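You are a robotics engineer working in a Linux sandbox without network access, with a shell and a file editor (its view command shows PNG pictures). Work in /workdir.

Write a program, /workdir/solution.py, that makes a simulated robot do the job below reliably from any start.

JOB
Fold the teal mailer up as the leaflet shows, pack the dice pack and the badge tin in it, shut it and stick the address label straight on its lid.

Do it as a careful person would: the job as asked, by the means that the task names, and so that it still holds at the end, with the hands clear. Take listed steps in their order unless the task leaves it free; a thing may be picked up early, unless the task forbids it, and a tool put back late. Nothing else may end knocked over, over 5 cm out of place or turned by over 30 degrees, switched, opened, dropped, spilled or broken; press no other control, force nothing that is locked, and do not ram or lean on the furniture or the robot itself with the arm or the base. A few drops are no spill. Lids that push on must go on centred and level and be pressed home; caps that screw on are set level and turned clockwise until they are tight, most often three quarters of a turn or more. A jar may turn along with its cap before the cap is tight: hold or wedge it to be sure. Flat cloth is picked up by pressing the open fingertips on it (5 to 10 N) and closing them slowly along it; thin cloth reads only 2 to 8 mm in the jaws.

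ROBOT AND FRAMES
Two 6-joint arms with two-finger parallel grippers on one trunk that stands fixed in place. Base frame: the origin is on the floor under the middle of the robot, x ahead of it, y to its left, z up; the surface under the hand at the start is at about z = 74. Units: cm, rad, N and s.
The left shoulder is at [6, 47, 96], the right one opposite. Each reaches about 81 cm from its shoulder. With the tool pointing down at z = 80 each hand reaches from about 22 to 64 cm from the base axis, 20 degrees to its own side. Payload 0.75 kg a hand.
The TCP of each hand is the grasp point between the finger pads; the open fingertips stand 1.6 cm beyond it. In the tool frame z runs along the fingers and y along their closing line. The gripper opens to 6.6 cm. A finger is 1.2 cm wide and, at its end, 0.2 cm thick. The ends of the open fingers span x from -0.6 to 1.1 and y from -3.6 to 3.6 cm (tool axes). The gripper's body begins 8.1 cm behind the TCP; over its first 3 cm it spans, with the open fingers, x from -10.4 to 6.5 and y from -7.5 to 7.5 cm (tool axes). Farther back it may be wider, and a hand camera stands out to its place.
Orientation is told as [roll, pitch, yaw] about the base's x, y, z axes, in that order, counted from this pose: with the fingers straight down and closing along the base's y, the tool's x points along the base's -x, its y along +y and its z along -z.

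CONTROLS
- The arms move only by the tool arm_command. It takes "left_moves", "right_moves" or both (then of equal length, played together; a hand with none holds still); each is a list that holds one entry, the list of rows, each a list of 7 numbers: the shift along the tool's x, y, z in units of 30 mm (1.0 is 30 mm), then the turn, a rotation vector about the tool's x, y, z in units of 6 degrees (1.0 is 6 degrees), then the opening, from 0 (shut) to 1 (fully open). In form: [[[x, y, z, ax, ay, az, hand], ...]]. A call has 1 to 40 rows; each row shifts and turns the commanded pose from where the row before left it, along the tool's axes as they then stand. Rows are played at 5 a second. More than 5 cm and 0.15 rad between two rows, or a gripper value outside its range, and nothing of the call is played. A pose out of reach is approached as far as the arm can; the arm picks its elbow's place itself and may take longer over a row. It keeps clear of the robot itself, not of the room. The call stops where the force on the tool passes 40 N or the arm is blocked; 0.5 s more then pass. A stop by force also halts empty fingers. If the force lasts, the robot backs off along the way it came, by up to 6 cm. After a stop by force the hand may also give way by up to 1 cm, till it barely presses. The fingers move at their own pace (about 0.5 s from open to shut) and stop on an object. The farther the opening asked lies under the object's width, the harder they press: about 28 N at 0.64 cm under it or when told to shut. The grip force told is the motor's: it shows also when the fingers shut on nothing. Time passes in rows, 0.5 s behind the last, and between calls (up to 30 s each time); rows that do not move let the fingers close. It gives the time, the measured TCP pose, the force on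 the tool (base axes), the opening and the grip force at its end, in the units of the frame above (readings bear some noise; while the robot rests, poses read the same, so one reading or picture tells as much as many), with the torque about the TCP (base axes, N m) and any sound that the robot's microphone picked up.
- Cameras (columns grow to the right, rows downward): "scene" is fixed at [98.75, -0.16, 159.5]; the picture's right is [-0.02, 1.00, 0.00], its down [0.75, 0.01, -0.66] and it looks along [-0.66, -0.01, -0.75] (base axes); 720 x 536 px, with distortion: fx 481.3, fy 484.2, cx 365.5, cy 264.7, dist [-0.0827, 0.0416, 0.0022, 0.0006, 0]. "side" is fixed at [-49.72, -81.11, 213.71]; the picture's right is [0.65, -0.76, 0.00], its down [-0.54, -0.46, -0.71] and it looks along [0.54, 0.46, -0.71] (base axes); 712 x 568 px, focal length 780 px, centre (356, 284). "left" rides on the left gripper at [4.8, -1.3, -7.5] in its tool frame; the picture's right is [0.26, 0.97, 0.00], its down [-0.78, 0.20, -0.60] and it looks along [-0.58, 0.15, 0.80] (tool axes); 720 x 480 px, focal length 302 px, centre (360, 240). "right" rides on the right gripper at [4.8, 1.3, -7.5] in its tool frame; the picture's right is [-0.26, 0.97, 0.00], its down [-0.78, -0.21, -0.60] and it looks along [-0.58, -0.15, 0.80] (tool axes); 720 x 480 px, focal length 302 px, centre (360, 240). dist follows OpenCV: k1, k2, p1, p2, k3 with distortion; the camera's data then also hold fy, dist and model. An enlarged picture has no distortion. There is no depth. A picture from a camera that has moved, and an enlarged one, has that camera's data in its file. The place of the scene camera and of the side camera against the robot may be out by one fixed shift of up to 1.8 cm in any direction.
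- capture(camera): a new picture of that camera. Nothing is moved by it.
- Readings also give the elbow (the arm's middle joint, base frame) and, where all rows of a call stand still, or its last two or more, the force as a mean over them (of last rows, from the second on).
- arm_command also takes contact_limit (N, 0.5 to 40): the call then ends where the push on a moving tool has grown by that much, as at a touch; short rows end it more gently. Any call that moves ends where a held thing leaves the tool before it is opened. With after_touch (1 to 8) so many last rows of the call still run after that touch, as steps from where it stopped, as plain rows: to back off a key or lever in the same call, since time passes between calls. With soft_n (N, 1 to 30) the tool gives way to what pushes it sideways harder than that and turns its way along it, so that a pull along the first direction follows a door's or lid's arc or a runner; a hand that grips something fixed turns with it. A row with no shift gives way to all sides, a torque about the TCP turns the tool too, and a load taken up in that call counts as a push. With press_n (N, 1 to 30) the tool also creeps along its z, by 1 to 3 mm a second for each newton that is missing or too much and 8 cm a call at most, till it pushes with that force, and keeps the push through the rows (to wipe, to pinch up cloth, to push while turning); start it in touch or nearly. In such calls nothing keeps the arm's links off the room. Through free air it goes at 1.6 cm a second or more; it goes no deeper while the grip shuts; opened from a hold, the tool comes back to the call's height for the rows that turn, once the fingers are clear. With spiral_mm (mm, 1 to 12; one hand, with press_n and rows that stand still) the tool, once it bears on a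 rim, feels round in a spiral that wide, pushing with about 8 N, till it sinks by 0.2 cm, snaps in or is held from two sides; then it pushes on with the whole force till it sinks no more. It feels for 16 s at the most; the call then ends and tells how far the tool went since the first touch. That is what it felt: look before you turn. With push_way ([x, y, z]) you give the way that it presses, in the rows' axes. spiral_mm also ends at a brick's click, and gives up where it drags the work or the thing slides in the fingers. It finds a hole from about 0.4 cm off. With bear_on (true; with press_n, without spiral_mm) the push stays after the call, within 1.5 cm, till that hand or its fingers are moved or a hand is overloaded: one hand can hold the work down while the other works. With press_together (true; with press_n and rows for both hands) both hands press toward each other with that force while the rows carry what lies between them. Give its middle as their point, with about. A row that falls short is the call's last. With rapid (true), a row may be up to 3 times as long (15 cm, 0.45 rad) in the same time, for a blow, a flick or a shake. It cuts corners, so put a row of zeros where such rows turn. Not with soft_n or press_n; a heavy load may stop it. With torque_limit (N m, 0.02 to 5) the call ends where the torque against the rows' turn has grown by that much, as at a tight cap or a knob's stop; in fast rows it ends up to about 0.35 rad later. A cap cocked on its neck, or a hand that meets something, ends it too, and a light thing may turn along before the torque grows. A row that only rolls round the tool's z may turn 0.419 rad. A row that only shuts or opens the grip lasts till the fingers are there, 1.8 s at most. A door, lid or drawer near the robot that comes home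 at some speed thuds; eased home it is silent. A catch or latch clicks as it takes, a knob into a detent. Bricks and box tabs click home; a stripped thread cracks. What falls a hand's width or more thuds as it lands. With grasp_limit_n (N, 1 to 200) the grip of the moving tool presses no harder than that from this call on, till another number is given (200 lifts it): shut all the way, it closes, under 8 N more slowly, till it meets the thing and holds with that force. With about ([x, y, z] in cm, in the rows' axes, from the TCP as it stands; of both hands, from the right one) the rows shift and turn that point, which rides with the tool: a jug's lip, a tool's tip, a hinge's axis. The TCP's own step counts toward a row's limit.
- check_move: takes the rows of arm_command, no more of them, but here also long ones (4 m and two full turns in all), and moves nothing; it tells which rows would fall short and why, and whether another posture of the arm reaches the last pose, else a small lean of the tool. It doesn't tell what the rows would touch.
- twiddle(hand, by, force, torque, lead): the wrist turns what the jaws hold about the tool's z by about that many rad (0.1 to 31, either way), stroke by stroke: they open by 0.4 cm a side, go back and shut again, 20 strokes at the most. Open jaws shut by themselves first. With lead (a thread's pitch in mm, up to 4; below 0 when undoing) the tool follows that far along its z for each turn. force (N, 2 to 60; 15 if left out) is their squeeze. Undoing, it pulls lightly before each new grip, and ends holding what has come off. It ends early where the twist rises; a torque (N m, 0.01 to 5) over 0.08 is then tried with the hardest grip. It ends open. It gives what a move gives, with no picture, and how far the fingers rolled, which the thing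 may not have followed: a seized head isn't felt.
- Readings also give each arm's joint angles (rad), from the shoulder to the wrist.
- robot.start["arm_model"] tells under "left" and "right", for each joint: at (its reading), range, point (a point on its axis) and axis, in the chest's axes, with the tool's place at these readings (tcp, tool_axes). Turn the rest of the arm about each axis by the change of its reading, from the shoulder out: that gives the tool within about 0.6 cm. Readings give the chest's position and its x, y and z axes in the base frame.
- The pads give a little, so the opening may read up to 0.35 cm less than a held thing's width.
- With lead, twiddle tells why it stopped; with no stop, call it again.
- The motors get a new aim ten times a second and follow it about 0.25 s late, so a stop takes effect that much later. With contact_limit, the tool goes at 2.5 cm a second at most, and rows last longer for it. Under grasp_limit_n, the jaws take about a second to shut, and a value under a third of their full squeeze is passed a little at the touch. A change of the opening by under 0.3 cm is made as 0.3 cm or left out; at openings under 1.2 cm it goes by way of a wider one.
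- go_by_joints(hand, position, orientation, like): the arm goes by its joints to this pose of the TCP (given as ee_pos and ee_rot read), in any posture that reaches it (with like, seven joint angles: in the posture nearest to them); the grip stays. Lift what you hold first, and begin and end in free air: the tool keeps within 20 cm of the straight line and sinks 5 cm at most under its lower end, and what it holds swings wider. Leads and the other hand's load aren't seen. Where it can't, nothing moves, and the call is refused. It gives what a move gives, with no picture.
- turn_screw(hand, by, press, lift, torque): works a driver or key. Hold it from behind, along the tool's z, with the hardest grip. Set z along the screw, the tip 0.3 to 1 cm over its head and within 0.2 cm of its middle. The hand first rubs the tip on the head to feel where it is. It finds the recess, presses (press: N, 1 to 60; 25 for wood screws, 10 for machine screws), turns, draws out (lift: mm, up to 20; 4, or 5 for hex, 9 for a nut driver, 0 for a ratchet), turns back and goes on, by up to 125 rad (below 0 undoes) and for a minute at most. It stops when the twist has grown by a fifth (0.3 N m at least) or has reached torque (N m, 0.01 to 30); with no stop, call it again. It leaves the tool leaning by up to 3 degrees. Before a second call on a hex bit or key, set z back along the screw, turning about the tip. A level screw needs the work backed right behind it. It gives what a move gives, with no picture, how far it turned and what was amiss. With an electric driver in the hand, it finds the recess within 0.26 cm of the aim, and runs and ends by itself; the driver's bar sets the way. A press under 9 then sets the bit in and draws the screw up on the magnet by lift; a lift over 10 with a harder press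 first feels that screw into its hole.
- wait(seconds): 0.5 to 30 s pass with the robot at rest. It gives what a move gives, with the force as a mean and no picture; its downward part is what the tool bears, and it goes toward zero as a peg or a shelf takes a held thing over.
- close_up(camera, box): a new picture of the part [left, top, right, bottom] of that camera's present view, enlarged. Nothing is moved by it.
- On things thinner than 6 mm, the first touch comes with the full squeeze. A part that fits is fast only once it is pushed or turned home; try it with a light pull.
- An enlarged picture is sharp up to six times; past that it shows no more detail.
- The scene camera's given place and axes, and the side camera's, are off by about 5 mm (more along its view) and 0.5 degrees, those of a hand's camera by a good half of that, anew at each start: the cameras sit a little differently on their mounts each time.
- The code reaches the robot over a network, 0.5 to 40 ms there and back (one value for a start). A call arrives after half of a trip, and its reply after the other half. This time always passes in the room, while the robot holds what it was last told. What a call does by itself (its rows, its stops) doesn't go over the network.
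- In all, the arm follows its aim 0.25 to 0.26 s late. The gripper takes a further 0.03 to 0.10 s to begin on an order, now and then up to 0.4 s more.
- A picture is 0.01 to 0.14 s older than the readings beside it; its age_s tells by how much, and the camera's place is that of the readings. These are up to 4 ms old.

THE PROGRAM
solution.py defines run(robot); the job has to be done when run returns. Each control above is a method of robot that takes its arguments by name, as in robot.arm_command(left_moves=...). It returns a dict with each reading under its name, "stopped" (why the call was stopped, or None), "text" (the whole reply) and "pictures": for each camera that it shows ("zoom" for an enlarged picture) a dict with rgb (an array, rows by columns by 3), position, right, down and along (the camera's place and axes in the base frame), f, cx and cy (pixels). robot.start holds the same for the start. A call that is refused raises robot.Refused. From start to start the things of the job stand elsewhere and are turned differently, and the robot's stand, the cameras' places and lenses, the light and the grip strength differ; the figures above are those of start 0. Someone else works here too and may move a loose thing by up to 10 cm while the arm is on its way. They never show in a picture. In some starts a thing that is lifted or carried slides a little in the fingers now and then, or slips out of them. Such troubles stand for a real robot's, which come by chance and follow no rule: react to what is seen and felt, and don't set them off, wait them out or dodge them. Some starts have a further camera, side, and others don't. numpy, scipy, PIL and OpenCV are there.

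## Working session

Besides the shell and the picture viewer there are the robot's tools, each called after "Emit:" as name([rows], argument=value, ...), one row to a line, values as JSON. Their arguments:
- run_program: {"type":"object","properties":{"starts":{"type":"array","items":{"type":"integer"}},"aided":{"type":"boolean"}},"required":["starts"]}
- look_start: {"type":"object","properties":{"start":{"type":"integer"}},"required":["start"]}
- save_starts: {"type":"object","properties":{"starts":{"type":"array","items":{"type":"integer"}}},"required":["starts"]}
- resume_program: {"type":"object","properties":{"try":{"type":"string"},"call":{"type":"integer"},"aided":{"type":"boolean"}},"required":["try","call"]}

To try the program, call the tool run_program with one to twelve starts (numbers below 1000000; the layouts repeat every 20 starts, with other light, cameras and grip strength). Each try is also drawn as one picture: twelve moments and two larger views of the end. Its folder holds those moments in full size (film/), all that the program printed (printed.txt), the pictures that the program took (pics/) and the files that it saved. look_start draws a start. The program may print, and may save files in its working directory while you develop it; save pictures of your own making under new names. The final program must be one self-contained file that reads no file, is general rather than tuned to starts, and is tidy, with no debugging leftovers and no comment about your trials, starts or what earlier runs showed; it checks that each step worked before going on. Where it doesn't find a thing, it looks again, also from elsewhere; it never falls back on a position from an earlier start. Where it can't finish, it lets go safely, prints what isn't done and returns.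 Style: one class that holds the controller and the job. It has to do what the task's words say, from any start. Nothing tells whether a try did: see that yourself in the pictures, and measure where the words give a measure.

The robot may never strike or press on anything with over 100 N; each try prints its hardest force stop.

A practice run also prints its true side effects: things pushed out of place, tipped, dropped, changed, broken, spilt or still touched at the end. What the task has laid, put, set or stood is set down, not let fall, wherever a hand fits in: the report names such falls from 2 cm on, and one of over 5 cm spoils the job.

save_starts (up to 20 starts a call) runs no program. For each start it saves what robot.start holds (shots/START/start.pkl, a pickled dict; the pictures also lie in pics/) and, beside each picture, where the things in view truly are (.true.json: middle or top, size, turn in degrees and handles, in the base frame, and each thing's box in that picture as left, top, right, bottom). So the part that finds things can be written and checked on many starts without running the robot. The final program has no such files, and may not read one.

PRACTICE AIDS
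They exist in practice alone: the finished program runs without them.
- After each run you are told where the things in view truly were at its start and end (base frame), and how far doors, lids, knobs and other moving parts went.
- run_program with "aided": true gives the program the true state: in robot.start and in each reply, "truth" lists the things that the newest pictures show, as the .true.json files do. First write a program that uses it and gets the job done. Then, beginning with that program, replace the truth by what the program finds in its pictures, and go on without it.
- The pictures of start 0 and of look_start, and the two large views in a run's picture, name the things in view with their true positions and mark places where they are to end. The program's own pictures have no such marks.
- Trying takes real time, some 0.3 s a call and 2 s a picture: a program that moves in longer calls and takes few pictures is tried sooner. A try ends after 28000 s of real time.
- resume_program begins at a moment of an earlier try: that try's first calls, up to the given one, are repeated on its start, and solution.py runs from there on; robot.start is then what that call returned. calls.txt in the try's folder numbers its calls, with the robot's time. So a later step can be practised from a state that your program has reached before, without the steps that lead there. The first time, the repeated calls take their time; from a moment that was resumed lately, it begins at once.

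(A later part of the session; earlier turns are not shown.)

```bash
cd /workdir && cat src/b_motion.py src/c_vision.py
```

```text
class MailerPacker:
    """The controller of both arms and the job."""

    def __init__(self, robot):
        self.robot, self.reading = robot, robot.start
        self.box = vec(30, 0, SQUARE)
        self.folds = dict.fromkeys(NAMES[1:], 0.)
        self.places, self.balance, self.sightings, self.locked = {}, {}, [], set()
        self.clicked = self.labelled = False
        self.outlook, self.mismatch = LOW_OUTLOOK, 0
        self.cal = {side: np.zeros(len(CAL_SPREAD)) for side in HANDS}
        self.sense = {side: np.zeros(6) for side in HANDS}
        self.finger = dict.fromkeys(HANDS, 0)
        self.sent, self.aim, self.push, self.jaw = {}, {}, {}, {}
        for side in HANDS:
            self.take_over(side)

    # Moving

    def call(self, name, **arguments):
        try:
            reply = getattr(self.robot, name)(**arguments)
        except self.robot.Refused as refusal:
            raise RuntimeError(f'{name} was refused: {refusal}') from None
        if 'left_ee_pos' in reply:
            self.reading = reply
        self.clicked |= 'click' in reply['text']
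        return reply

    def wait(self, seconds):
        self.call('wait', seconds=seconds)

    def width(self, side):
        return self.reading[HANDS[side] + '_width']

    def strain(self, side):
        return np.linalg.norm(self.reading[HANDS[side] + '_ft_force'])

    def joints(self, side):
        return np.delete(self.reading[HANDS[side] + '_joint angles'], 2)

    def take_over(self, side):
        """Carries on from where the arm now is."""
        R = Rotation.from_euler('xyz', self.reading[HANDS[side] + '_ee_rot']).as_matrix() @ DOWN
        self.sent[side] = vec(*self.reading[HANDS[side] + '_ee_pos']), R
        self.aim[side], self.push[side] = self.joints(side), np.zeros(3)
        self.jaw[side] = float(np.clip(self.width(side) / SPAN, 0, 1))

    def true_pose(self, side, q, cal):
        tcp, R = arm_chain(side, q + cal[:6])[:2]
        return tcp + cal[6:9], R

    def tool(self, side, q):
        """TCP and tool axes in the mailer's frame."""
        tcp, R = self.true_pose(side, q, self.cal[side])
        origin, B = box_frame(self.box)
        return B.T @ (tcp - origin), B.T @ R

    def tip(self, side):
        """Where the leading fingertip has got to."""
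        tcp, R = self.tool(side, self.joints(side))
        return tcp + R @ fingertip(self.width(side) / SPAN, self.finger[side])

    def goal(self, side):
        """Where the leading fingertip was sent, and the tool's axes there."""
        tcp, R = self.tool(side, self.aim[side])
        return tcp + R @ fingertip(self.jaw[side], self.finger[side]), R

    def solve(self, side, tcp, R, near=None):
        """Joint angles for a pose in the mailer's frame; at the end of a joint's range the tool turns a little."""
        origin, B = box_frame(self.box)
        tip, R = origin + B @ (tcp + R @ TIP) - self.cal[side][6:9], B @ R
        offsets = self.cal[side][:6]
        q = arm_joints(side, tip - R @ TIP, R)
        if near is not None:
            q -= 2 * np.pi * np.round((q - offsets - near) / (2 * np.pi))

        def residuals(q):
            at, Q = arm_chain(side, q)[:2]
            return np.r_[(at + Q @ TIP - tip) * 2, turn_vector(R.T @ Q)]

        low, high = Q_LOW + offsets, Q_HIGH + offsets
        if (q < low).any() or (q > high).any():
            q = least_squares(residuals, np.clip(q, low + .01, high - .01), bounds=(low, high), max_nfev=30).x
            if np.linalg.norm(residuals(q)) > .3:
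                raise RuntimeError(f'the {HANDS[side]} hand cannot reach {np.round(tcp, 1)}')
        return q - offsets

    def trace(self, side, keys, pace):
        """Straight steps through the waypoints: joints, opening, push and the finger that pushes."""
        tcp, R = self.tool(side, self.aim[side])
        q, jaw, push, finger, steps = self.aim[side], self.jaw[side], self.push[side], self.finger[side], []
        for waypoint in keys:
            finger = waypoint.get('finger', finger)
            at = tcp + R @ fingertip(jaw, finger)
            shift = waypoint.get('at', at) - at
            spin = turn_vector(R.T @ waypoint.get('R', R))
            opens, grows = waypoint.get('jaw', jaw) - jaw, waypoint.get('push', push) - push
            count = int(np.ceil(max(np.linalg.norm(shift) / pace, np.linalg.norm(spin) / .1,
                                    np.linalg.norm(grows * [1, 1, .4]) / 2.5, waypoint['rows'])))
            for _ in range(count):
                at, R, jaw, push = at + shift / count, R @ turn(spin / count), jaw + opens / count, push + grows / count
                tcp = at - R @ fingertip(jaw, finger)
                q = self.solve(side, tcp, R, q)
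                steps.append((q, jaw, push.round(6), finger))
        return steps

    def lead(self, side, steps):
        """The poses to command, so that sag, friction and the push leave the soft joints on their steps."""
        poses = []
        for q, jaw, push, finger in steps:
            self.sense[side] = np.clip(self.sense[side] + (q - self.aim[side]) / .002, -1, 1)
            self.aim[side], self.jaw[side], self.push[side], self.finger[side] = q, jaw, push, finger
            tcp, R, axes, places = arm_chain(side, q + self.cal[side][:6])
            load = np.cross(axes, tcp + R @ fingertip(jaw, finger) - places) @ box_frame(self.box)[1] @ push / 100
            weight = gravity_torque(side, q)
            friction = (FRICTION + LOAD_FRICTION * np.abs(weight)) * self.sense[side]
            poses.append((*arm_chain(side, q - SAG * weight + friction + load / STIFFNESS)[:2], jaw))
        return poses

    def jump(self, side, tcp, R, like):
        """Commands a pose outright, so that the commanded pose is known again."""
        self.call('go_by_joints', hand=HANDS[side], position=tcp.tolist(), like=np.insert(like, 2, 0).tolist(),
                  orientation=Rotation.from_matrix(R @ DOWN).as_euler('xyz').tolist())
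        self.sent[side] = tcp, R

    def send(self, poses):
        """Commands equally many poses of one hand or both; returns those that a harmless stop left over."""
        rows, aims = {side: [] for side in poses}, []
        for i, ends in enumerate(zip(*poses.values())):
            legs = {side: (*self.sent[side], *end) for side, end in zip(poses, ends)}
            count = int(np.ceil(max(max(np.linalg.norm(to - at) / 4.8, np.linalg.norm(turn_vector(R.T @ Q)) / .14, 1)
                                    for at, R, to, Q, _ in legs.values())))
            aims += [i] * count
            for side, (at, R, to, Q, jaw) in legs.items():
                spin = turn_vector(R.T @ Q) / count
                rows[side] += [np.r_[(to - at) @ R @ turn(spin * j) / count / 3, np.degrees(spin) / 6,
                                     np.clip(jaw, 0, 1)].tolist() for j in range(count)]
                self.sent[side] = to, Q
        for first in range(0, len(aims), 40):
            reply = self.call('arm_command', **{HANDS[side] + '_moves': [rows[side][first:first + 40]] for side in rows})
            let_go = re.search(r'row (\d+) \((\w+) hand\): the held thing left', reply['stopped'] or '')
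            if let_go and self.jaw[RIGHT if let_go[2] == 'right' else LEFT] > .1:
                i = aims[min(first + int(let_go[1]), len(aims) - 1)]
                rest = {side: poses[side][i:] if side in poses else [(*self.sent[side], self.jaw[side])] * (aims[-1] + 1 - i)
                        for side in HANDS}
                for side in HANDS:
                    self.jump(side, *rest[side][0][:2], self.joints(side))
                return rest
            if reply['stopped'] or 'out of reach' in reply['text']:
                raise RuntimeError(f"the arm stopped: {reply['stopped'] or 'out of reach'}")

    def play(self, steps):
        """Plays the steps of one hand or both; raises where the arms did not follow."""
        count = max(map(len, steps.values()))
        poses = {side: self.lead(side, path + path[-1:] * (count - len(path))) for side, path in steps.items()}
        for _ in range(count + 2):
            poses = poses and self.send(poses)
        if any(np.abs(self.joints(side) - self.aim[side]).max() > .8 for side in steps):
            raise RuntimeError('an arm took another posture')

    def move(self, keys, pace=2.5):
        self.play({side: self.trace(side, waypoints, pace) for side, waypoints in keys.items()})

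    def go(self, side, *keys, pace=2.5):
        self.move({side: keys}, pace)

    def swing(self, goals):
        """Takes the hands through free air, joint by joint, to one waypoint each."""
        steps = {}
        for side, goal in goals.items():
            jaw, finger = goal.get('jaw', self.jaw[side]), goal.get('finger', 0)
            q = self.solve(side, goal['at'] - goal['R'] @ fingertip(jaw, finger), goal['R'])
            count = int(np.abs(q - self.aim[side]).max() / .07) + 1
            steps[side] = [(q, jaw, np.zeros(3), finger) for q in np.linspace(self.aim[side], q, count + 1)[1:]]
        self.play(steps)

    def squared(self):
        """Turns directions meant for a mailer that lies square to the robot into the mailer's frame."""
        return turn([0, 0, SQUARE - self.box[2]])

    def in_box(self, place):
        """Middle and axes, in the mailer's frame, of a place (x, y, turn) on the table."""
        origin, B = box_frame(self.box)
        at, R = box_frame(place)
        return B.T @ (at - origin), B.T @ R

    def holds(self, side):
        return self.push[side].any()

    def stand_by(self, *sides):
        """Brings the hands to the place from which they look at the mailer."""
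        Q = self.squared()
        (x, y, z), by = self.outlook
        self.swing({side: key(Q @ vec(side * x, y, z), Q @ lean(side, by, 3), 1) for side in sides})

    def leave(self, side, *keys):
        """Takes a hand's push off and leads it away through the waypoints."""
        self.go(side, key(push=0, rows=2), *keys)
        self.stand_by(side)

    def park(self):
        for side in HANDS:
            tcp = vec(32, -26 * side, 101)
            self.jump(side, tcp, DOWN, arm_joints(side, tcp, DOWN))
            self.take_over(side)
            self.sent[side] = tcp, DOWN

    def withdraw(self):
        """Takes every push off, opens both hands, draws them back along their fingers and parks them."""
        for side in HANDS:
            self.take_over(side)
            with suppress(RuntimeError):
                self.jump(side, self.sent[side][0] + UP * .7, self.sent[side][1], self.joints(side))
        for side, hand in HANDS.items():
            at, R = self.sent[side]
            jaw = min(1, self.jaw[side] + .2)
            clear = np.clip(TABLE + 26 - (at - R[:, 2] * 6)[2], 0, 12)
            rows = [[0, 0, 0, 0, 0, 0, jaw]] * 4 + [[0, 0, -.4, 0, 0, 0, jaw]] * 5
            rows += [[*map(float, R[2] * clear / 15), 0, 0, 0, jaw]] * 5
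            self.call('arm_command', **{hand + '_moves': [rows]})
        self.park()

    # Seeing

    def lens(self, side, cal):
        """Place and axes of a hand's camera in its tool frame."""
        axes = np.array([[-.256 * side, .9667, 0], [-.775, -.205 * side, -.597], [-.577, -.153 * side, .802]]).T
        return vec(4.81, 1.28 * side, -7.53) + cal[9:12], turn(cal[12:15]) @ Rotation.from_matrix(axes).as_matrix()

    def camera(self, side, q, cal):
        tcp, R = self.true_pose(side, q, cal)
        eye, axes = self.lens(side, cal)
        return tcp + R @ eye, R @ axes

    def look(self, side):
        rgb = self.call('capture', camera=HANDS[side])['pictures'][HANDS[side]]['rgb']
        return self.make_view(side, self.joints(side), rgb)

    def make_view(self, side, q, rgb):
        """A hand's picture, its colours balanced on the grey fingers, with where it is teal and where the robot hides the view."""
        fingers = np.zeros(rgb.shape[:2], np.uint8)
        for finger in (-1, 1):
            corners = project((FINGER_CORNERS + [0, self.width(side) / 2, 0]) * [1, finger, 1], *self.lens(side, self.cal[side]))[0]
            cv2.fillConvexPoly(fingers, cv2.convexHull(corners.astype(np.int32)), 1)
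        if side not in self.balance:
            grey = np.median(rgb[fingers > 0], 0) + 1
            self.balance[side] = np.clip(FINGER_HUE * grey[1] / grey, .8, 1.25).astype(np.float32)
        image = cv2.GaussianBlur(rgb * self.balance[side], (0, 0), .6)
        cyan = (image[..., 1] + image[..., 2]) / 2
        tealness = (cyan - image[..., 0]) / (cyan + 12)
        dark = ((image.max(2) < 88) & (tealness < .25) & (tealness > -.3)).astype(np.uint8)
        dark = cv2.morphologyEx(dark, cv2.MORPH_OPEN, np.ones((11, 11))) | fingers
        dark[[0, -1]] = dark[:, [0, -1]] = 1
        eye, axes = self.camera(side, q, self.cal[side])
        return dict(side=side, q=q, eye=eye, axes=axes, image=image, teal=np.clip((tealness - .12) / .3, 0, 1),
                    hidden=cv2.dilate(dark, np.ones((7, 7))).astype(np.float32))

    def card_frames(self, pose, folds):
        origin, B = box_frame(pose)
        turns, shifts = panel_frames(folds)
        return B @ turns, origin + shifts @ B.T

    def card_depths(self, view, pixels, turns, shifts):
        """For each pixel and panel, how far off the panel lies there; endless where it is missed."""
        eyes = np.einsum('pji,pj->pi', turns, view['eye'] - shifts)
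        ways = (rays(pixels, view['axes']) @ turns).transpose(1, 0, 2)
        far = (CARD / 2 - eyes[:, 2]) / (ways[..., 2] + 1e-9)
        return np.where((panel_at(eyes + ways * far[..., None]) == np.arange(len(NAMES))) & (far > 0), far, np.inf)

    def card_edges(self, view, pose, folds, reach):
        """Seeks the card's edges that should show in a view, reach cm around where the model has them.

        Returns the edge points in the flat blank, their panels, the pixels found with their normals,
        and for each point whether it was found.
        """
        turns, shifts = self.card_frames(pose, folds)
        eye, axes = view['eye'], view['axes']
        eyes = np.einsum('pji,pj->pi', turns, eye - shifts)
        flat = RIM + UP * CARD * (eyes[RIM_PANEL, 2:] > CARD / 2)
        R = turns[RIM_PANEL]
        points = np.einsum('nij,nj->ni', R, flat) + shifts[RIM_PANEL]
        outward = np.einsum('nij,nj->ni', R, RIM_NORMAL)
        pixels, depth = project(points, eye, axes)
        normals = across(pixels, project(points + np.cross(R[:, :, 2], outward) * .05, eye, axes)[0])
        normals *= np.sign(((project(points + outward * .05, eye, axes)[0] - pixels) * normals).sum(1))[:, None]
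        to_eye = (eye - points) / np.linalg.norm(eye - points, axis=1)[:, None]

        def other_card(pixels):
            depths = self.card_depths(view, pixels, turns, shifts)
            return np.where(np.arange(len(NAMES)) != RIM_PANEL[:, None], depths, np.inf).min(1)

        cut_shows = RIM_CUT & (CARD * FOCAL / depth * (outward * to_eye).sum(1) > 2)
        beyond = np.where(RIM_CUT, 3, .45 * FOCAL / depth)[:, None]
        shows = (other_card(pixels) > depth - .4) & (cut_shows | np.isinf(other_card(pixels + beyond * normals)))
        shows &= RIM_CUT | np.isinf(self.card_depths(view, pixels + beyond * normals, turns, shifts).min(1))
        shows &= (depth > 4) & (np.abs((R[:, :, 2] * to_eye).sum(1)) > .2) & (sample(view['hidden'], pixels, 1.) < .1)
        shows &= ~np.isin(RIM_PANEL, [NAMES.index(name) for name in self.locked if 'ear' in name or 'inner' in name])
        found, fall = find_edges(view['teal'], pixels[shows], normals[shows], reach * FOCAL / depth[shows], view['hidden'])
        return flat[shows], RIM_PANEL[shows], found, normals[shows], fall > .35

    def misfit(self, edges, frames, eye, axes):
        """How far the found edges lie from the model's, in cm."""
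        flat, panel, found, normals, seen = edges
        pixels, depth = project(np.einsum('nij,nj->ni', frames[0][panel], flat) + frames[1][panel], eye, axes)
        return (((pixels - found) * normals).sum(1) * depth / FOCAL)[seen]

    def fit_card(self, views, pose, folds, free, reaches=(1.5, 1.5, .9, .5, .3, .2)):
        """Fits the mailer's pose and the free creases to the views: the pose, the folds and what was found."""
        start = x = np.r_[pose, [folds[name] for name in free]]
        spread = np.r_[2, 2, .1, [15.] * len(free)]

        def state(x):
            return x[:3], {**folds, **dict(zip(free, x[3:]))}

        for reach in reaches:
            edges = [self.card_edges(view, *state(x), reach) for view in views]

            def residuals(x):
                frames = self.card_frames(*state(x))
                misfits = [self.misfit(e, frames, view['eye'], view['axes']) for e, view in zip(edges, views)]
                return np.r_[soften(np.concatenate(misfits), reach / 3) * 4, (x - start) / spread]

            x = least_squares(residuals, x, x_scale=spread, max_nfev=8).x
        return *state(x), np.concatenate([e[4] for e in edges])

    def outline_error(self, views, pose, folds):
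        """The share of the teal, the leaflet's apart, on which the views and the model disagree."""
        frames, wrong, teal = self.card_frames(pose, folds), 0, 1
        for view in views:
            pixels = GRID[sample(view['hidden'], GRID) < .1]
            covered = np.isfinite(self.card_depths(view, pixels, *frames).min(1))
            ways = rays(pixels, view['axes'])
            ahead = view['eye'] + ways * (LEAFLET[0] - view['eye'][0]) / np.maximum(ways[:, :1], 1e-3)
            seen = (sample(view['teal'], pixels) > .5) & (covered | (np.abs(ahead - LEAFLET) > (1, 38, 17)).any(1))
            wrong += (covered != seen).sum()
            teal += seen.sum()
        return wrong / teal

    def search_card(self, views):
        """The mailer's rough pose, wherever it may lie."""
        def error(pose):
            return self.outline_error(views, pose, self.folds)

        starts = [self.box + [x, y, a] for x in (-7, 0, 7) for y in (-8, 0, 8) for a in (-.5, 0, .5)]
        ends = []
        for pose in sorted(starts, key=error)[:3]:
            for step in (3, 3, 3, 2, 2, 1, 1, .5, .5):
                for axis in np.diag([1, 1, .05]) * step:
                    pose = min((pose, pose - axis, pose + axis), key=error)
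            ends.append(pose)
        return min(ends, key=error)

    def scan_folds(self, views, scan):
        """The folds that fit the views best, with the creases in scan tried over their ranges (from, to)."""
        moved = []
        for i, name in enumerate(NAMES[1:], 1):
            if name in scan or NAMES.index(PANELS[name][0]) in moved:
                moved.append(i)

        def score(folds):
            edges = [self.card_edges(view, self.box, folds, .25) for view in views]
            found = sum((np.where(e[4], 1, -1.5) * np.isin(e[1], moved)).sum() for e in edges)
            return found - 300 * self.outline_error(views, self.box, folds)

        ends = []
        starts = [{name: low + share * (high - low) for name, (low, high) in scan.items()} for share in (0, .55) if len(scan) > 1]
        for start in [{}] + starts:
            folds = {**self.folds, **start}
            for name, (low, high) in scan.items():
                folds = max(({**folds, name: float(angle)} for angle in range(low, high + 1, 4)), key=score)
            ends.append(folds)
        return max(ends, key=score)

    def survey(self, scan=None):
        """Looks with both hands and updates the mailer's pose and its creases.

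        The creases in scan are sought over their whole range (from, to), the others near where they were.
        """
        views = [self.look(side) for side in HANDS]
        scan = scan or {}
        free = [name for name, angle in self.folds.items() if name in scan or abs(angle) > 5 and name not in self.locked]
        for lost in (False, True):
            if lost:
                self.box = self.search_card(views)
            self.box = self.fit_card(views, self.box, self.folds, [], (1.5, 1.5, .8, .4))[0]
            self.folds = self.scan_folds(views, scan)
            self.box, self.folds, found = self.fit_card(views, self.box, self.folds, free, (.8, .5, .3, .2))
            self.mismatch = self.outline_error(views, self.box, self.folds)
            if found.sum() > 40 and found.mean() > .6 and self.mismatch < .55:
                return
        raise RuntimeError('the mailer does not look as expected')

    def free_edges(self, view, pose):
        """The flat blank's edges in a view whose camera is not well known yet."""
        view = dict(view)
        frames = self.card_frames(pose, self.folds)
        for reach in (2.5, 2.5, 1.8, 1.2, .7, .45, .3, .2):
            edges = self.card_edges(view, pose, self.folds, reach)

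            def residuals(x):
                misfit = self.misfit(edges, frames, view['eye'] + x[:3], turn(x[3:]) @ view['axes'])
                return np.r_[soften(misfit, reach / 5) * 16, x[:3] * .3, x[3:] * 3]

            x = least_squares(residuals, np.zeros(6), x_scale=[1] * 3 + [.05] * 3, max_nfev=8).x
            view['eye'], view['axes'] = view['eye'] + x[:3], turn(x[3:]) @ view['axes']
        return self.card_edges(view, pose, self.folds, .2)

    def finger_edges(self, view, reach):
        """The outline of the open fingers, which ties the camera to the fingertips."""
        lens = self.lens(view['side'], self.cal[view['side']])
        pixels = project(FINGER_RIM, *lens)[0]
        normals = across(pixels, project(FINGER_RIM + FINGER_WAY * .01, *lens)[0])
        found, fall = find_edges(view['image'].max(2), pixels, normals, np.full(len(pixels), reach), 0 * view['hidden'])
        return found, normals * (fall > 20)[:, None]

    def fit_arms(self, sightings):
        """Fits both arms' calibration and the blank's pose in each set of views; tells how well they agree."""
        spread = np.r_[CAL_SPREAD, CAL_SPREAD, [5, 5, .2] * len(sightings)]
        poses = np.concatenate([pose for pose, _ in sightings])
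        x, mean = np.r_[self.cal[LEFT], self.cal[RIGHT], poses], np.r_[np.zeros(30), poses]
        for reach in (16, 8, 3):
            fingers = [[self.finger_edges(view, reach) for view in views] for _, views in sightings]

            def residuals(x):
                cal, misfits = {LEFT: x[:15], RIGHT: x[15:30]}, []
                for (_, views), outlines, pose in zip(sightings, fingers, x[30:].reshape(-1, 3)):
                    frames = self.card_frames(pose, self.folds)
                    for view, (found, normals) in zip(views, outlines):
                        side = view['side']
                        misfits.append(self.misfit(view['edges'], frames, *self.camera(side, view['q'], cal[side])) * 15)
                        misfits.append(((project(FINGER_RIM, *self.lens(side, cal[side]))[0] - found) * normals).sum(1))
                return np.r_[soften(np.concatenate(misfits), reach / 3) * .3, (x - mean) / spread]

            fit = least_squares(residuals, x, x_scale=spread, max_nfev=15)
            x = fit.x
            self.cal, self.box = {LEFT: x[:15], RIGHT: x[15:30]}, x[-3:]
        return (np.abs(fit.fun) < .3).mean()

    def calibrate(self, outlooks):
        """Looks at the flat blank from several sides and calibrates the arms on it, again while some view finds few edges."""
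        views = []
        middle, axes = self.in_box((self.box[0], self.box[1] / 2, SQUARE))
        for (x, y, z), by, azimuth, roll in outlooks:
            self.swing({side: key(middle + axes @ vec(side * x, y, z), axes @ tilt(side, by, azimuth, roll), 1)
                        for side in HANDS})
            views += [self.look(side) for side in HANDS]
        before = self.cal
        self.box = rough = self.search_card(views[:6])
        for _ in range(3):
            for view in views:
                view['eye'], view['axes'] = self.camera(view['side'], view['q'], self.cal[view['side']])
                view['edges'] = self.free_edges(view, self.box)
            found, sightings = [view['edges'][4] for view in views], self.sightings + [(self.box, views)]
            agreed = sum(map(np.sum, found)) > 300 and self.fit_arms(sightings) > .7
            if agreed and all(seen.sum() >= .75 * len(seen) for seen in found):
                break
        if not agreed:
            self.cal, self.box = before, rough
            raise RuntimeError('the pictures of the flat mailer do not agree')
        self.sightings = sightings
        self.stand_by(*HANDS)

    def find_thing(self, view, name, floor):
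        """Fits a thing's outline to the blobs of its colour: how much of it is met, and its place."""
        eye, axes, shape = view['eye'], view['axes'], SHAPES[name] + UP * floor
        best, height = (0, None), TABLE + shape[:, 2].max()
        extent = cv2.contourArea(cv2.convexHull(shape[:, :2].astype(np.float32)))
        for mask in colour_masks(view['image'], name):
            mask = cv2.morphologyEx(mask.astype(np.uint8), cv2.MORPH_CLOSE, np.ones((3, 3)))
            for contour in cv2.findContours(mask, cv2.RETR_EXTERNAL, cv2.CHAIN_APPROX_NONE)[0]:
                pixels = contour[::max(1, len(contour) // 120), 0].astype(float)
                ways = rays(pixels, axes)
                if len(pixels) < 40 or ways[:, 2].max() > -.2:
                    continue
                flat = (eye + ways * ((height - eye[2]) / ways[:, 2:]))[:, :2].astype(np.float32)
                middle, _, angle = cv2.minAreaRect(flat)
                if not (.25 < cv2.contourArea(cv2.convexHull(flat)) / extent < 2.5 and 15 < middle[0] < 78):
                    continue

                def misfit(place):
                    origin, B = box_frame(place)
                    corners, depth = project(origin + shape @ B.T, eye, axes)
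                    corners = corners[cv2.convexHull(corners.astype(np.float32), returnPoints=False)[:, 0]]
                    normals = -across(corners, np.roll(corners, -1, 0))
                    outside = (pixels @ normals.T - (corners * normals).sum(1)).max(1) + .5
                    return outside * depth.mean() / FOCAL, cv2.arcLength(corners.astype(np.float32), True)

                for quarter in TURNS.get(name, (0, 90)):
                    start = place = vec(*middle, np.radians(angle + quarter))
                    for scale in (.4, .12):
                        place = least_squares(lambda x: np.r_[soften(misfit(x)[0], scale), (x - start) * .05],
                                              place, x_scale=[1, 1, .3], max_nfev=10).x
                    off, around = misfit(place)
                    met = np.exp(-(off / .25) ** 2).mean() * min(1, cv2.arcLength(contour, True) / around)
                    if met > best[0]:
                        best = met, place
        return best
```

```bash
cd /workdir && sed -n 1,400p src/d_job.py
```

```text
    # Working the card

    def insist(self, step, done, scan=None, tries=4):
        """Repeats a step until it has worked, looking at the mailer after each go."""
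        for _ in range(tries):
            if done():
                return
            try:
                step()
                self.survey(scan)
            except RuntimeError as trouble:
                print('Trying again:', trouble)
                self.withdraw()
                self.box = self.search_card([self.look(side) for side in HANDS])
                self.stand_by(*HANDS)
                self.survey(scan)
        if not done():
            raise RuntimeError('repeating the step did not help')

    def lies_at(self, place, leeway):
        return np.linalg.norm((self.box - (*place, SQUARE)) * (.75, .75, 13)) < leeway

    def lay(self, place, step):
        """Brings the mailer square to a place, with more leeway after each go."""
        leeway = iter(np.linspace(1, 2.5, 6))
        self.insist(step, lambda: self.lies_at(place, next(leeway)), tries=5)

    def way_to(self, place, pace):
        """Shifts and turns, in the mailer's frame, that take it square to a place."""
        shift, spin = self.in_box((*place, SQUARE))[0], SQUARE - self.box[2]
        count = int(max(2, np.linalg.norm(shift) / pace, abs(spin) / .06))
        return [(shift * u, turn(UP * spin * u)) for u in np.arange(1, count + 1) / count]

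    def drag(self, place, x, y):
        """Slides the mailer under two fingertips; it ends away from the robot, which takes up the joints' play."""
        def slide(spot):
            path = [spot] + [shift + Q @ spot for shift, Q in way]
            ways = [unit(b - a + 1e-6) * [1, 1, 0] for a, b in zip(path, path[1:])]
            return [key(at, push=2 * ahead - 6.5 * UP) for at, ahead in zip(path[1:], ways)]

        way = self.way_to((place[0] - 3, place[1]), .8)
        way += [(way[-1][0] + way[-1][1] @ [0, run, 0], way[-1][1]) for run in (.75, 1.5, 2.25, 3)]
        self.swing({side: key((side * x, y, 8), self.squared() @ lean(side, 12, -7), 0) for side in HANDS})
        self.move({side: [key((side * x, y, 1.5)), key((side * x, y, .35), rows=2), key(push=-6.5 * UP)] for side in HANDS})
        spots = {side: vec(*self.tip(side)[:2], .35) for side in HANDS}
        self.move({side: slide(spots[side]) for side in HANDS})
        self.box = vec(*place, SQUARE)
        for _ in range(4):
            lags = {side: (spots[side] - self.tip(side)) * [1, 1, 0] for side in HANDS}
            if max(map(np.linalg.norm, lags.values())) < .4:
                break
            self.move({side: [key(push=self.push[side] + 1.5 * lags[side], rows=2)] for side in HANDS})
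        self.move({side: [key(push=-6.5 * UP, rows=2), key(push=0), key(spots[side] + UP * 1.2, rows=2),
                          key(spots[side] + [side * 2, -1, 8])] for side in HANDS})
        self.stand_by(*HANDS)

    def pin(self, x, y, R, force):
        """The right hand's fingertips hold flat card down on the table."""
        self.swing({RIGHT: key((x + 4, y - 2, 7.5), R, 0)})
        self.go(RIGHT, key((x, y, 3.3)), key((x, y, 1.3)), key((x, y, .32), rows=3), key(push=-force * UP))

    def unpin(self):
        at = self.goal(RIGHT)[0]
        self.go(RIGHT, key(push=-4 * UP, rows=2), key(push=0), key(at + UP, rows=2), key(at + UP * 3), key(at + [4, -2, 7]))

    def pry(self, side, hinge, y, length, force, angles):
        """Pushes a fingertip against a flat flap's cut edge and carries the edge through the angles by friction."""
        R, way = lean(side, 18), inward(side, 1, 0)
        edge = vec(side * (hinge + length), y, 0)
        self.swing({side: key(edge - way * 1.5 + UP * 7, R, .7, finger=lower(R))})
        for _ in range(4):
            near = edge + UP * .06
            self.go(side, key(near - way + UP * .7, push=0), key(near - way * .6, push=-2 * UP, rows=3),
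                    key(near - way * .1, push=way * force - 2 * UP, rows=2))
            short = (edge - self.tip(side)) @ way
            if -.6 < short < .45 and self.tip(side)[2] < .17:
                break
            edge = edge + UP * (.09 if short > .45 else -.13)
        self.go(side, key(edge - way * .1, push=way * force - 8 * UP, rows=3))
        arc = [key(edge + way * length - (length + .1) * (way * np.cos(a) - UP * np.sin(a)),
                   push=force * (way * np.cos(a) - UP * np.sin(a))) for a in np.radians(angles)]
        height = length * np.sin(np.radians(angles[-1]))
        self.go(side, key(push=way * force - UP, rows=2), *arc, key(), key(edge - way * .5 + UP * height, push=0),
                key(edge - way * 1.5 + UP * 5), pace=5)

    def scoop(self, edge, at, R):
        """The left hand slides a finger under a raised flap and pinches it."""
        way = unit(R[:, 2] * [1, 1, 0])
        under = vec(*edge, 0) + way * 1.5
        self.swing({LEFT: key(under - way * 3.5 + UP * 6, R, .4, finger=lower(R))})
        self.go(LEFT, key(under - way * 3.3 + UP), key(under - way * 3 + UP * .6, rows=2), key(under + UP * .6, rows=5),
                key(under + UP), key(at - UP * .2, rows=3), key(at, jaw=0, rows=5), key(rows=3, finger=0))
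        if self.width(LEFT) > .08:
            return True
        self.leave(LEFT, key(jaw=.4), key(at - R[:, 2] * 6))
        return False

    def raise_back(self):
        """Takes the lid by its left wing and pulls the back wall up and over by it, sparing the lid's crease."""
        def wing(back, fold=None):
            fold = np.interp(back, [0, 60], [40, 8]) if fold is None else fold
            return flap_grip({'back': back, 'lid': max(-7, -back / 3), 'left wing': fold}, 'left wing', -11.4, 18, -18)

        first = self.folds['back'] * (self.folds['back'] > 28)
        if not first:
            self.pin(4, 16, lean(RIGHT, 35), 18)
            self.pry(LEFT, 8.22, 17.6, 4.92, 5.5, np.linspace(10.5, 42, 4))
            pinched = self.scoop((-13.1, 18.5), *wing(0))
            self.unpin()
            if not pinched:
                return self.stand_by(RIGHT)
        self.pin(4, -3.6, tilt(RIGHT, 42, -10, -100), 16)
        if first:
            at, R = wing(first, 5)[0], wing(first)[1]
            self.swing({LEFT: key(at - R[:, 2] * 9 + [0, -8, 0], R, .8)})
            self.go(LEFT, key(at - R[:, 2] * 6), key(at, rows=4), key(*wing(first), jaw=0, rows=5), key(rows=2))
        self.go(LEFT, *[key(*wing(back)) for back in np.arange(75, first, -5)[::-1]], key(rows=5), key(*wing(62), rows=2))
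        self.unpin()
        self.pin(17.8, 0, lean(RIGHT, 22), 16)
        self.go(LEFT, *[key(*wing(back)) for back in range(67, 133, 5)])
        self.wait(5)
        self.go(LEFT, *[key(*wing(*folds)) for folds in ((125, 4), (117, 0), (109, -12), (100, -22), (92, -22), (85, -5))])
        at, R = wing(85, -5)
        self.leave(LEFT, key(jaw=.5, rows=4), key(at - R[:, 2] * 6), key(at - R[:, 2] * 8 + [0, -8, 0]))
        self.unpin()
        self.stand_by(RIGHT)
        self.folds['back'] = 68

    def squash(self, end, x, r):
        """Presses a wall slowly far past upright, so that its crease sets square."""
        way = on_wall(end, x, 151, r)[1]
        self.go(LEFT, key(on_wall(end, x, 151, r)[0], push=way * 7, rows=10))
        for force in np.minimum(7 + .7 * np.arange(1, 13), 13):
            _, y, z = self.tip(LEFT)
            angle = np.degrees(np.arctan2(z - CARD / 2, end * y - 5.4)) + 2
            if angle > 157:
                break
            self.go(LEFT, key(on_wall(end, x, max(151, angle + 3), r)[0], push=way * force, rows=5))
        self.wait(1)

    def set_back(self):
        """Reaches behind the raised lid and presses the back wall over; the hand's camera passes wide of the tuck flap."""
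        def wall(angle, r=5, force=0, rows=1, hand=(28, -8)):
            at, way = on_wall(1, -4, angle, r)
            return key(at, lean(LEFT, *hand), push=way * force, rows=rows)

        def behind(angle):
            at = on_wall(1, -6, angle, 14)[0] + [0, 6, 0]
            return [key((-21, -2, 17), lean(LEFT, 40), 0), key(at + [-14, 0, 2], lean(LEFT, 50)), key(at, lean(LEFT, 50, -6))]

        over = [key((-5, 8, 13), lean(LEFT, 50, -22)), wall(105, 11, hand=(48, -26)), wall(118, 8, hand=(40, -22))]
        self.pin(17.8, 0, lean(RIGHT, 22), 16)
        self.go(LEFT, *behind(self.folds['back']), *over, wall(128, 6, 1.5), wall(135, 5, 2.5, 3), wall(142, 5, 4, 3))
        self.squash(1, -4, 5)
        self.go(LEFT, wall(140), wall(128, 6), *over[::-1], *behind(80)[::-1])
        self.unpin()
        self.stand_by(*HANDS)
        self.folds.update({'back': 94, 'left back ear': -38, 'right back ear': -38})

    def raise_front(self):
        """Takes the front wall by its left ear and bends it until its edge stays off the table."""
        def ear(front):
            folds = {'front': front, 'left front ear': np.interp(front, [0, 50], [40, 30])}
            return flap_grip(folds, 'left front ear', -12.3, -8.6, 6)

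        self.pin(4, -3.6, tilt(RIGHT, 48, 10, -105), 16)
        self.pry(LEFT, 9, -8, 4.9, 3, np.linspace(9, 45, 5))
        if self.scoop((-13.9, -8.7), *ear(0)):
            self.go(LEFT, *[key(*ear(front)) for front in (*range(5, 46, 5), 40, 30)])
            at, R = ear(30)
            self.leave(LEFT, key(jaw=.4, rows=4), key(at - R[:, 2] * 5))
        self.unpin()
        self.stand_by(RIGHT)

    def set_front(self):
        """Ploughs the front wall up from below and presses it over; on the wall's edge the fingertip would drag it back."""
        def wall(angle, r, force=0, rows=1):
            at, way = on_wall(-1, 5, angle, r)
            return key(at, push=way * force, rows=rows)

        first = max(8, self.folds['front'] - 15)
        start, lever = on_wall(-1, 5, 0, 7)[0], np.interp(first, [20, 60], [4.8, 4.2])
        plough = [wall(angle, np.interp(angle, [45, 100], [5.2, lever]), np.interp(angle, [15, 45], [.5, 2.2]))
                  for angle in range(15, 136, 8) if angle > first]
        self.pin(12, -1.5, tilt(RIGHT, 42, -5, -100), 16)
        self.swing({LEFT: key((-8, -13, 10), tilt(LEFT, 15, 60, 30), 0)})
        self.go(LEFT, key(start + UP * 7, tilt(LEFT, 34, 58, 30)), key(start + UP * .55), wall(first, lever + .5), *plough,
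                wall(142, lever, 4, 4))
        self.squash(-1, 5, lever)
        self.go(LEFT, *[wall(angle, lever - .4) for angle in range(143, 70, -12)], wall(60, 7), key((-8, -10, 10)))
        self.unpin()
        self.stand_by(*HANDS)
        self.folds.update({'front': 92, 'left front ear': -31, 'right front ear': -31})

    def pinch(self, side, at, R, jaw, force):
        """Comes down over a standing panel's edge, pinches it and bears down on it."""
        self.go(side, key(at - R[:, 2] * 5.5, R, jaw, finger=0), key(at, rows=4), key(jaw=0, rows=4), key(rows=2),
                key(push=-force * UP, rows=3))
        if not .08 < self.width(side) < 1.3:
            raise RuntimeError(f'the {HANDS[side]} hand missed the card')

    def unpinch(self, side, *keys):
        at, R = self.goal(side)
        self.leave(side, key(jaw=.5, rows=3), key(at - R[:, 2] * 6), *keys)

    def steady(self, side):
        """The other hand holds the mailer for work on one side: by the front wall, or by the finished left wall."""
        if side == LEFT and not self.holds(RIGHT):
            self.swing({RIGHT: key((9, -5.4, 12), lean(RIGHT, 18, 0, 90), .55)})
            self.pinch(RIGHT, vec(6, -5.4, 3.6), lean(RIGHT, 18, 0, 90), .55, 10)
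        if side == RIGHT and not self.holds(LEFT):
            self.swing({LEFT: key((-9, -5, 12), lean(LEFT, 0, 30), .45)})
            self.pinch(LEFT, vec(-9, -1, 3.8), lean(LEFT, 0, 30), .45, 10)

    def carry(self, side, place):
        """The hand that holds the mailer for work on one side slides it square to a place."""
        self.steady(side)
        at, R = self.goal(-side)
        self.go(-side, key(push=-UP), *[key(shift + Q @ at, Q @ R) for shift, Q in self.way_to(place, 1.2)],
                key(push=-10 * UP, rows=2))
        self.box = vec(*place, SQUARE)

    def bring(self, side, place):
        self.insist(lambda: self.carry(side, place), lambda: np.linalg.norm(self.box[:2] - place) < 1.6)

    def put_back(self):
        self.carry(RIGHT, FOR_REST)
        self.unpinch(LEFT)

    def fold_ear(self, side, end):
        """A fingertip takes one ear round, well past square; at the back the hand passes the lid's wing."""
        name = f"{HANDS[side]} {'front' if end < 0 else 'back'} ear"
        folds = {**self.folds, 'front': 90} if side == LEFT else self.folds
        hand = ([48] * 4, (8, 0, -5, -5), [15] * 4) if end < 0 else ((50, 52, 52, 52), (-10, 15, 17, 22), (0, -18, -15, 15))

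        def ear(angle, off=.5, force=0):
            height = np.interp(angle, [90, 152], [1.9, 1.5])
            at, Q = on_panel({**folds, name: angle}, name, side * 12.2, end * (5.25 + height), -off)
            return key(at, tilt(side, *[np.interp(angle, [-10, 40, 80, 140], row) for row in hand]), push=Q[:, 2] * force)

        start = ear(min(self.folds[name], 0))
        before = start['at'] + [0, end * 2.4, 0]
        self.swing({side: key((side * 19, before[1] * .6, 8), start['R'], 0)})
        self.go(side, key(before + [side * 3.5, 0, 4.5]), key(before + [side, 0, .5]), key(before), start,
                *[ear(angle, force=np.interp(angle, [0, 25], [0, .8])) for angle in np.linspace(0, 156, 14)])
        self.wait(3)
        self.go(side, *[ear(angle) for angle in np.linspace(156, 75, 5)[1:]], key(ear(75, 6)['at'] + UP * 3))
        self.folds[name] = 90

    def fold_ears(self, side):
        self.steady(side)
        for end, wall in ((-1, 'front'), (1, 'back')):
            if self.folds[f'{HANDS[side]} {wall} ear'] < 75:
                self.fold_ear(side, end)
        self.stand_by(side)

    def take_side(self, side, last):
        """Runs the open fingers along a side wall's faces and raises it to an angle."""
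        angle = self.folds[HANDS[side] + ' outer wall']
        if angle < 25:
            R = lean(side, 50)
            self.swing({side: key(beside(side, 24.5, 7), R, .9, finger=lower(R))})
            keys = [key(beside(side, 23.5, 1.5)), key(beside(side, 21, 1), rows=3),
                    key(beside(side, 19.5, 1.3), push=inward(side, .3, .3), rows=2),
                    key(beside(side, 17.3, 2.2), jaw=.7, push=inward(side, .6, .8), rows=3)]
        else:
            R = lean(side, min(50, 88 - angle))
            self.swing({side: key(on_side(side, angle, 15), R, .9)})
            keys = [key(on_side(side, angle, 7), rows=5), key(on_side(side, angle, 6.3), jaw=.4, finger=lower(lean(side, 50)))]
        for to, by, back, jaw in ((33, 50, 0, .4), (55, 32, 0, .3), (72, 15, 15, .3), (89, -3, 25, .3)):
            if angle < to <= last:
                push = inward(side, np.cos(np.radians(by)), np.sin(np.radians(by)))
                keys.append(key(on_side(side, to, 6.2), lean(side, by, back), jaw, 3, push))
        self.go(side, *keys)

    def pry_side(self, side, heel):
        """Prises a flat side wall up, once its edge is off the table: by heeling the mailer, or lifted and eased down."""
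        self.steady(side)
        upright = self.goal(-side)[1]
        self.go(-side, key(R=ry(-heel) @ upright, rows=2))
        if not heel:
            self.pry(side, 9.33, 0, 12.24, 2.5, (4, 8, 11, 9, 7, 5, 4, 3))
        self.pry(side, 9.33, 0, 12.24, 3, np.linspace(5.3, 48, 9))
        self.go(-side, key(R=upright, rows=2))
        self.stand_by(side)

    def raise_side(self, side):
        self.steady(side)
        if side == RIGHT and (self.folds['lid'] > 3 or self.folds['right outer wall'] > 25):
            self.straighten_lid()
        self.take_side(side, 89)
        self.wait(2)
        self.leave(side, key(on_side(side, 72, 6.5), lean(side, 15, 15)), key(on_side(side, 55, 7.5), lean(side, 32), .6),
                   key(on_side(side, 48, 15)))
        self.folds[HANDS[side] + ' outer wall'] = 50

    def crease_side(self, side):
        """Clamps the inner wall right above the wall's top strip and bends the strip's outer crease."""
        self.steady(side)
        self.take_side(side, 72)
        self.go(side, key(on_side(side, 78, 6.15), lean(side, 5, 22), .3, 3, 0),
                key(on_side(side, 80, 6.15), jaw=0, rows=4, finger=0), key(rows=3),
                *[key(on_side(side, angle, 6.15), lean(side, by, 23), rows=4) for angle, by in ((68, -10), (58, -25), (50, -40))])
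        self.wait(2)
        self.leave(side, key(R=lean(side, -12, 23)), key(jaw=.4, rows=3), key((side * 12.3, -3, 13), lean(side, 0, 22)))
        self.folds.update({HANDS[side] + ' outer wall': 50, HANDS[side] + ' wall top': 42})

    def roll_side(self, side):
        """One finger curls the inner wall down inside; a low squeeze and a push send its tabs into the slots."""
        bent = self.folds[HANDS[side] + ' wall top'] + self.folds[HANDS[side] + ' inner wall']
        curl = CURL_AGAIN if bent > 70 else CURL
        keys = [key(beside(side, x, z), lean(side, by, back), jaw, 3, inward(side, *push)) for x, z, by, back, jaw, *push in curl]
        self.steady(side)
        self.swing({side: key(keys[0]['at'] + UP * 4, keys[0]['R'], 1, finger=-lower(keys[0]['R']))})
        self.go(side, *keys, key(rows=2))
        for z in (1.3, 1, .9):
            if self.width(side) > 1.2:
                self.go(side, key(beside(side, 8.6, z), lean(side, 0, 26), .4, 3, 0, finger=0), key(rows=2),
                        key(beside(side, 9, z), jaw=0, rows=5), key(rows=5))
        closed = .5 < self.width(side) < 1.2
        if closed:
            self.go(side, key(beside(side, 9, 1.2), push=-8 * UP, rows=6), key(beside(side, 9, 1), push=-14 * UP, rows=6))
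            for _ in range(7):
                if not self.clicked:
                    self.go(side, key(push=self.push[side] - 2 * UP * (self.strain(side) < 29), rows=2), key(rows=6))
        self.go(side, key(self.tip(side), push=0, rows=3), key(jaw=.4, rows=3), key((side * 9, -4, 8.5)))
        if closed:
            self.go(side, key(beside(side, 8.8, 8.5), lean(side, 0, 22, 72), 0), key(beside(side, 8.8, 6.9), rows=3),
                    key(beside(side, 8.8, 6.35), rows=3), key(beside(side, 8.8, 6.2), push=-19 * UP, rows=12))
            self.wait(5)
            self.folds.update({f'{HANDS[side]} {name}': 90 for name in ('outer wall', 'wall top', 'inner wall')})
        self.leave(side, key((side * 9, -3, 10)))

    def pinch_tuck(self, side):
        """One hand takes the raised lid by its tuck flap."""
        at, R = tuck_grip(side, self.folds['lid'], self.folds['tuck'])
        before = at - R[:, 2] * 6
        self.swing({side: key(before + [side * 16, -7, 0], R, .8)})
        self.go(side, key(before + [side * 8, -2.4, .5]))
        self.pinch(side, at, R, .8, 6)

    def straighten_lid(self):
        """Pushes a lid back that leans forward, where its wing would be in the way of the rising side wall."""
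        at = on_panel({'back': 90, 'lid': -8}, 'tuck', 6, 23.3, .8)[0]
        self.swing({RIGHT: key(at + [6, -8, 0], tilt(RIGHT, 55, 18, 15), 0)})
        self.go(RIGHT, key(at + [0, -6, 0]), key(at, push=vec(0, 1.5, 0), rows=12), key(rows=8))
        self.leave(RIGHT, key(at + [0, -4, 0], rows=4), key(at + [6, -8, 0]))
        self.folds['lid'] = 0

    def reopen(self):
        """Takes a tuck flap that has missed its way in by its side edge and raises the lid again."""
        def tuck(lid):
            return flap_grip({**self.folds, 'lid': lid}, 'tuck', -6, 24.3, 0)

        at, R = tuck(self.folds['lid'])
        self.press_strip()
        self.swing({LEFT: key(at - R[:, 2] * 10, R, .5)})
        self.go(LEFT, key(at - R[:, 2] * 4), key(at, rows=4), key(jaw=0, rows=4), key(rows=2),
                *[key(*tuck(lid), rows=2) for lid in np.linspace(self.folds['lid'], -8, 10)])
        self.wait(3)
        at, R = tuck(0)
        self.leave(LEFT, key(at, R), key(jaw=.6, rows=3), key(at - R[:, 2] * 8))
        self.release_strip()
        self.stand_by(RIGHT)
        self.folds['lid'] = 12

    def fold_wing(self, side):
        name = HANDS[side] + ' wing'

        def wing(angle, off=.5, r=3.5, force=0):
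            at, Q = on_panel({'back': 89, name: angle}, name, side * (8.22 + r), 16.6, -off)
            return key(at, tilt(side, 55, np.interp(angle, [60, 160], [10, 30]), 15), push=Q[:, 2] * force)

        self.pinch_tuck(-side)
        self.swing({side: key((side * 19, 3, 13), tilt(side, 55, 10, 15), 0)})
        self.go(side, wing(-20, 2, 7), wing(-10, 1.3),
                *[wing(angle, force=np.interp(angle, [0, 20], [0, 1.6])) for angle in np.linspace(0, 168, 18)])
        self.wait(4)
        self.leave(side, *[wing(angle) for angle in np.linspace(168, 80, 5)[1:]], key(wing(80, 7)['at'] + UP * 2))
        self.unpinch(-side, key((-side * 17, -2, 23)))
        self.folds[name] = 99

    def press_strip(self):
        """The right hand holds the mailer down, clear of the wing, with a finger laid across its wall: a tip would dig in."""
        R = tilt(RIGHT, 72, 12)
        self.swing({RIGHT: key((15, -5.2, 12), R, 0)})
        self.go(RIGHT, key((8.4, -4.5, 8), finger=lower(R)), key((7.95, -4.5, 7), rows=2), key((7.95, -4.5, 6.35), rows=3),
                key(push=-6 * UP, rows=4))

    def release_strip(self):
        self.go(RIGHT, key(push=0, rows=2), key((8.6, -4.7, 7), rows=3), key((13, -5.5, 9)))

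    def crease_tuck(self):
        """Bends the tuck flap square; it springs half way back."""
        self.press_strip()
        self.pinch_tuck(LEFT)
        self.go(LEFT, *[key(*tuck_grip(LEFT, *folds))
                        for folds in np.linspace((self.folds['lid'], self.folds['tuck']), (-8, 88), 12)])
        self.wait(5)
        self.go(LEFT, key(*tuck_grip(LEFT, -6, 70), push=0), key(*tuck_grip(LEFT, -4, 50)))
```

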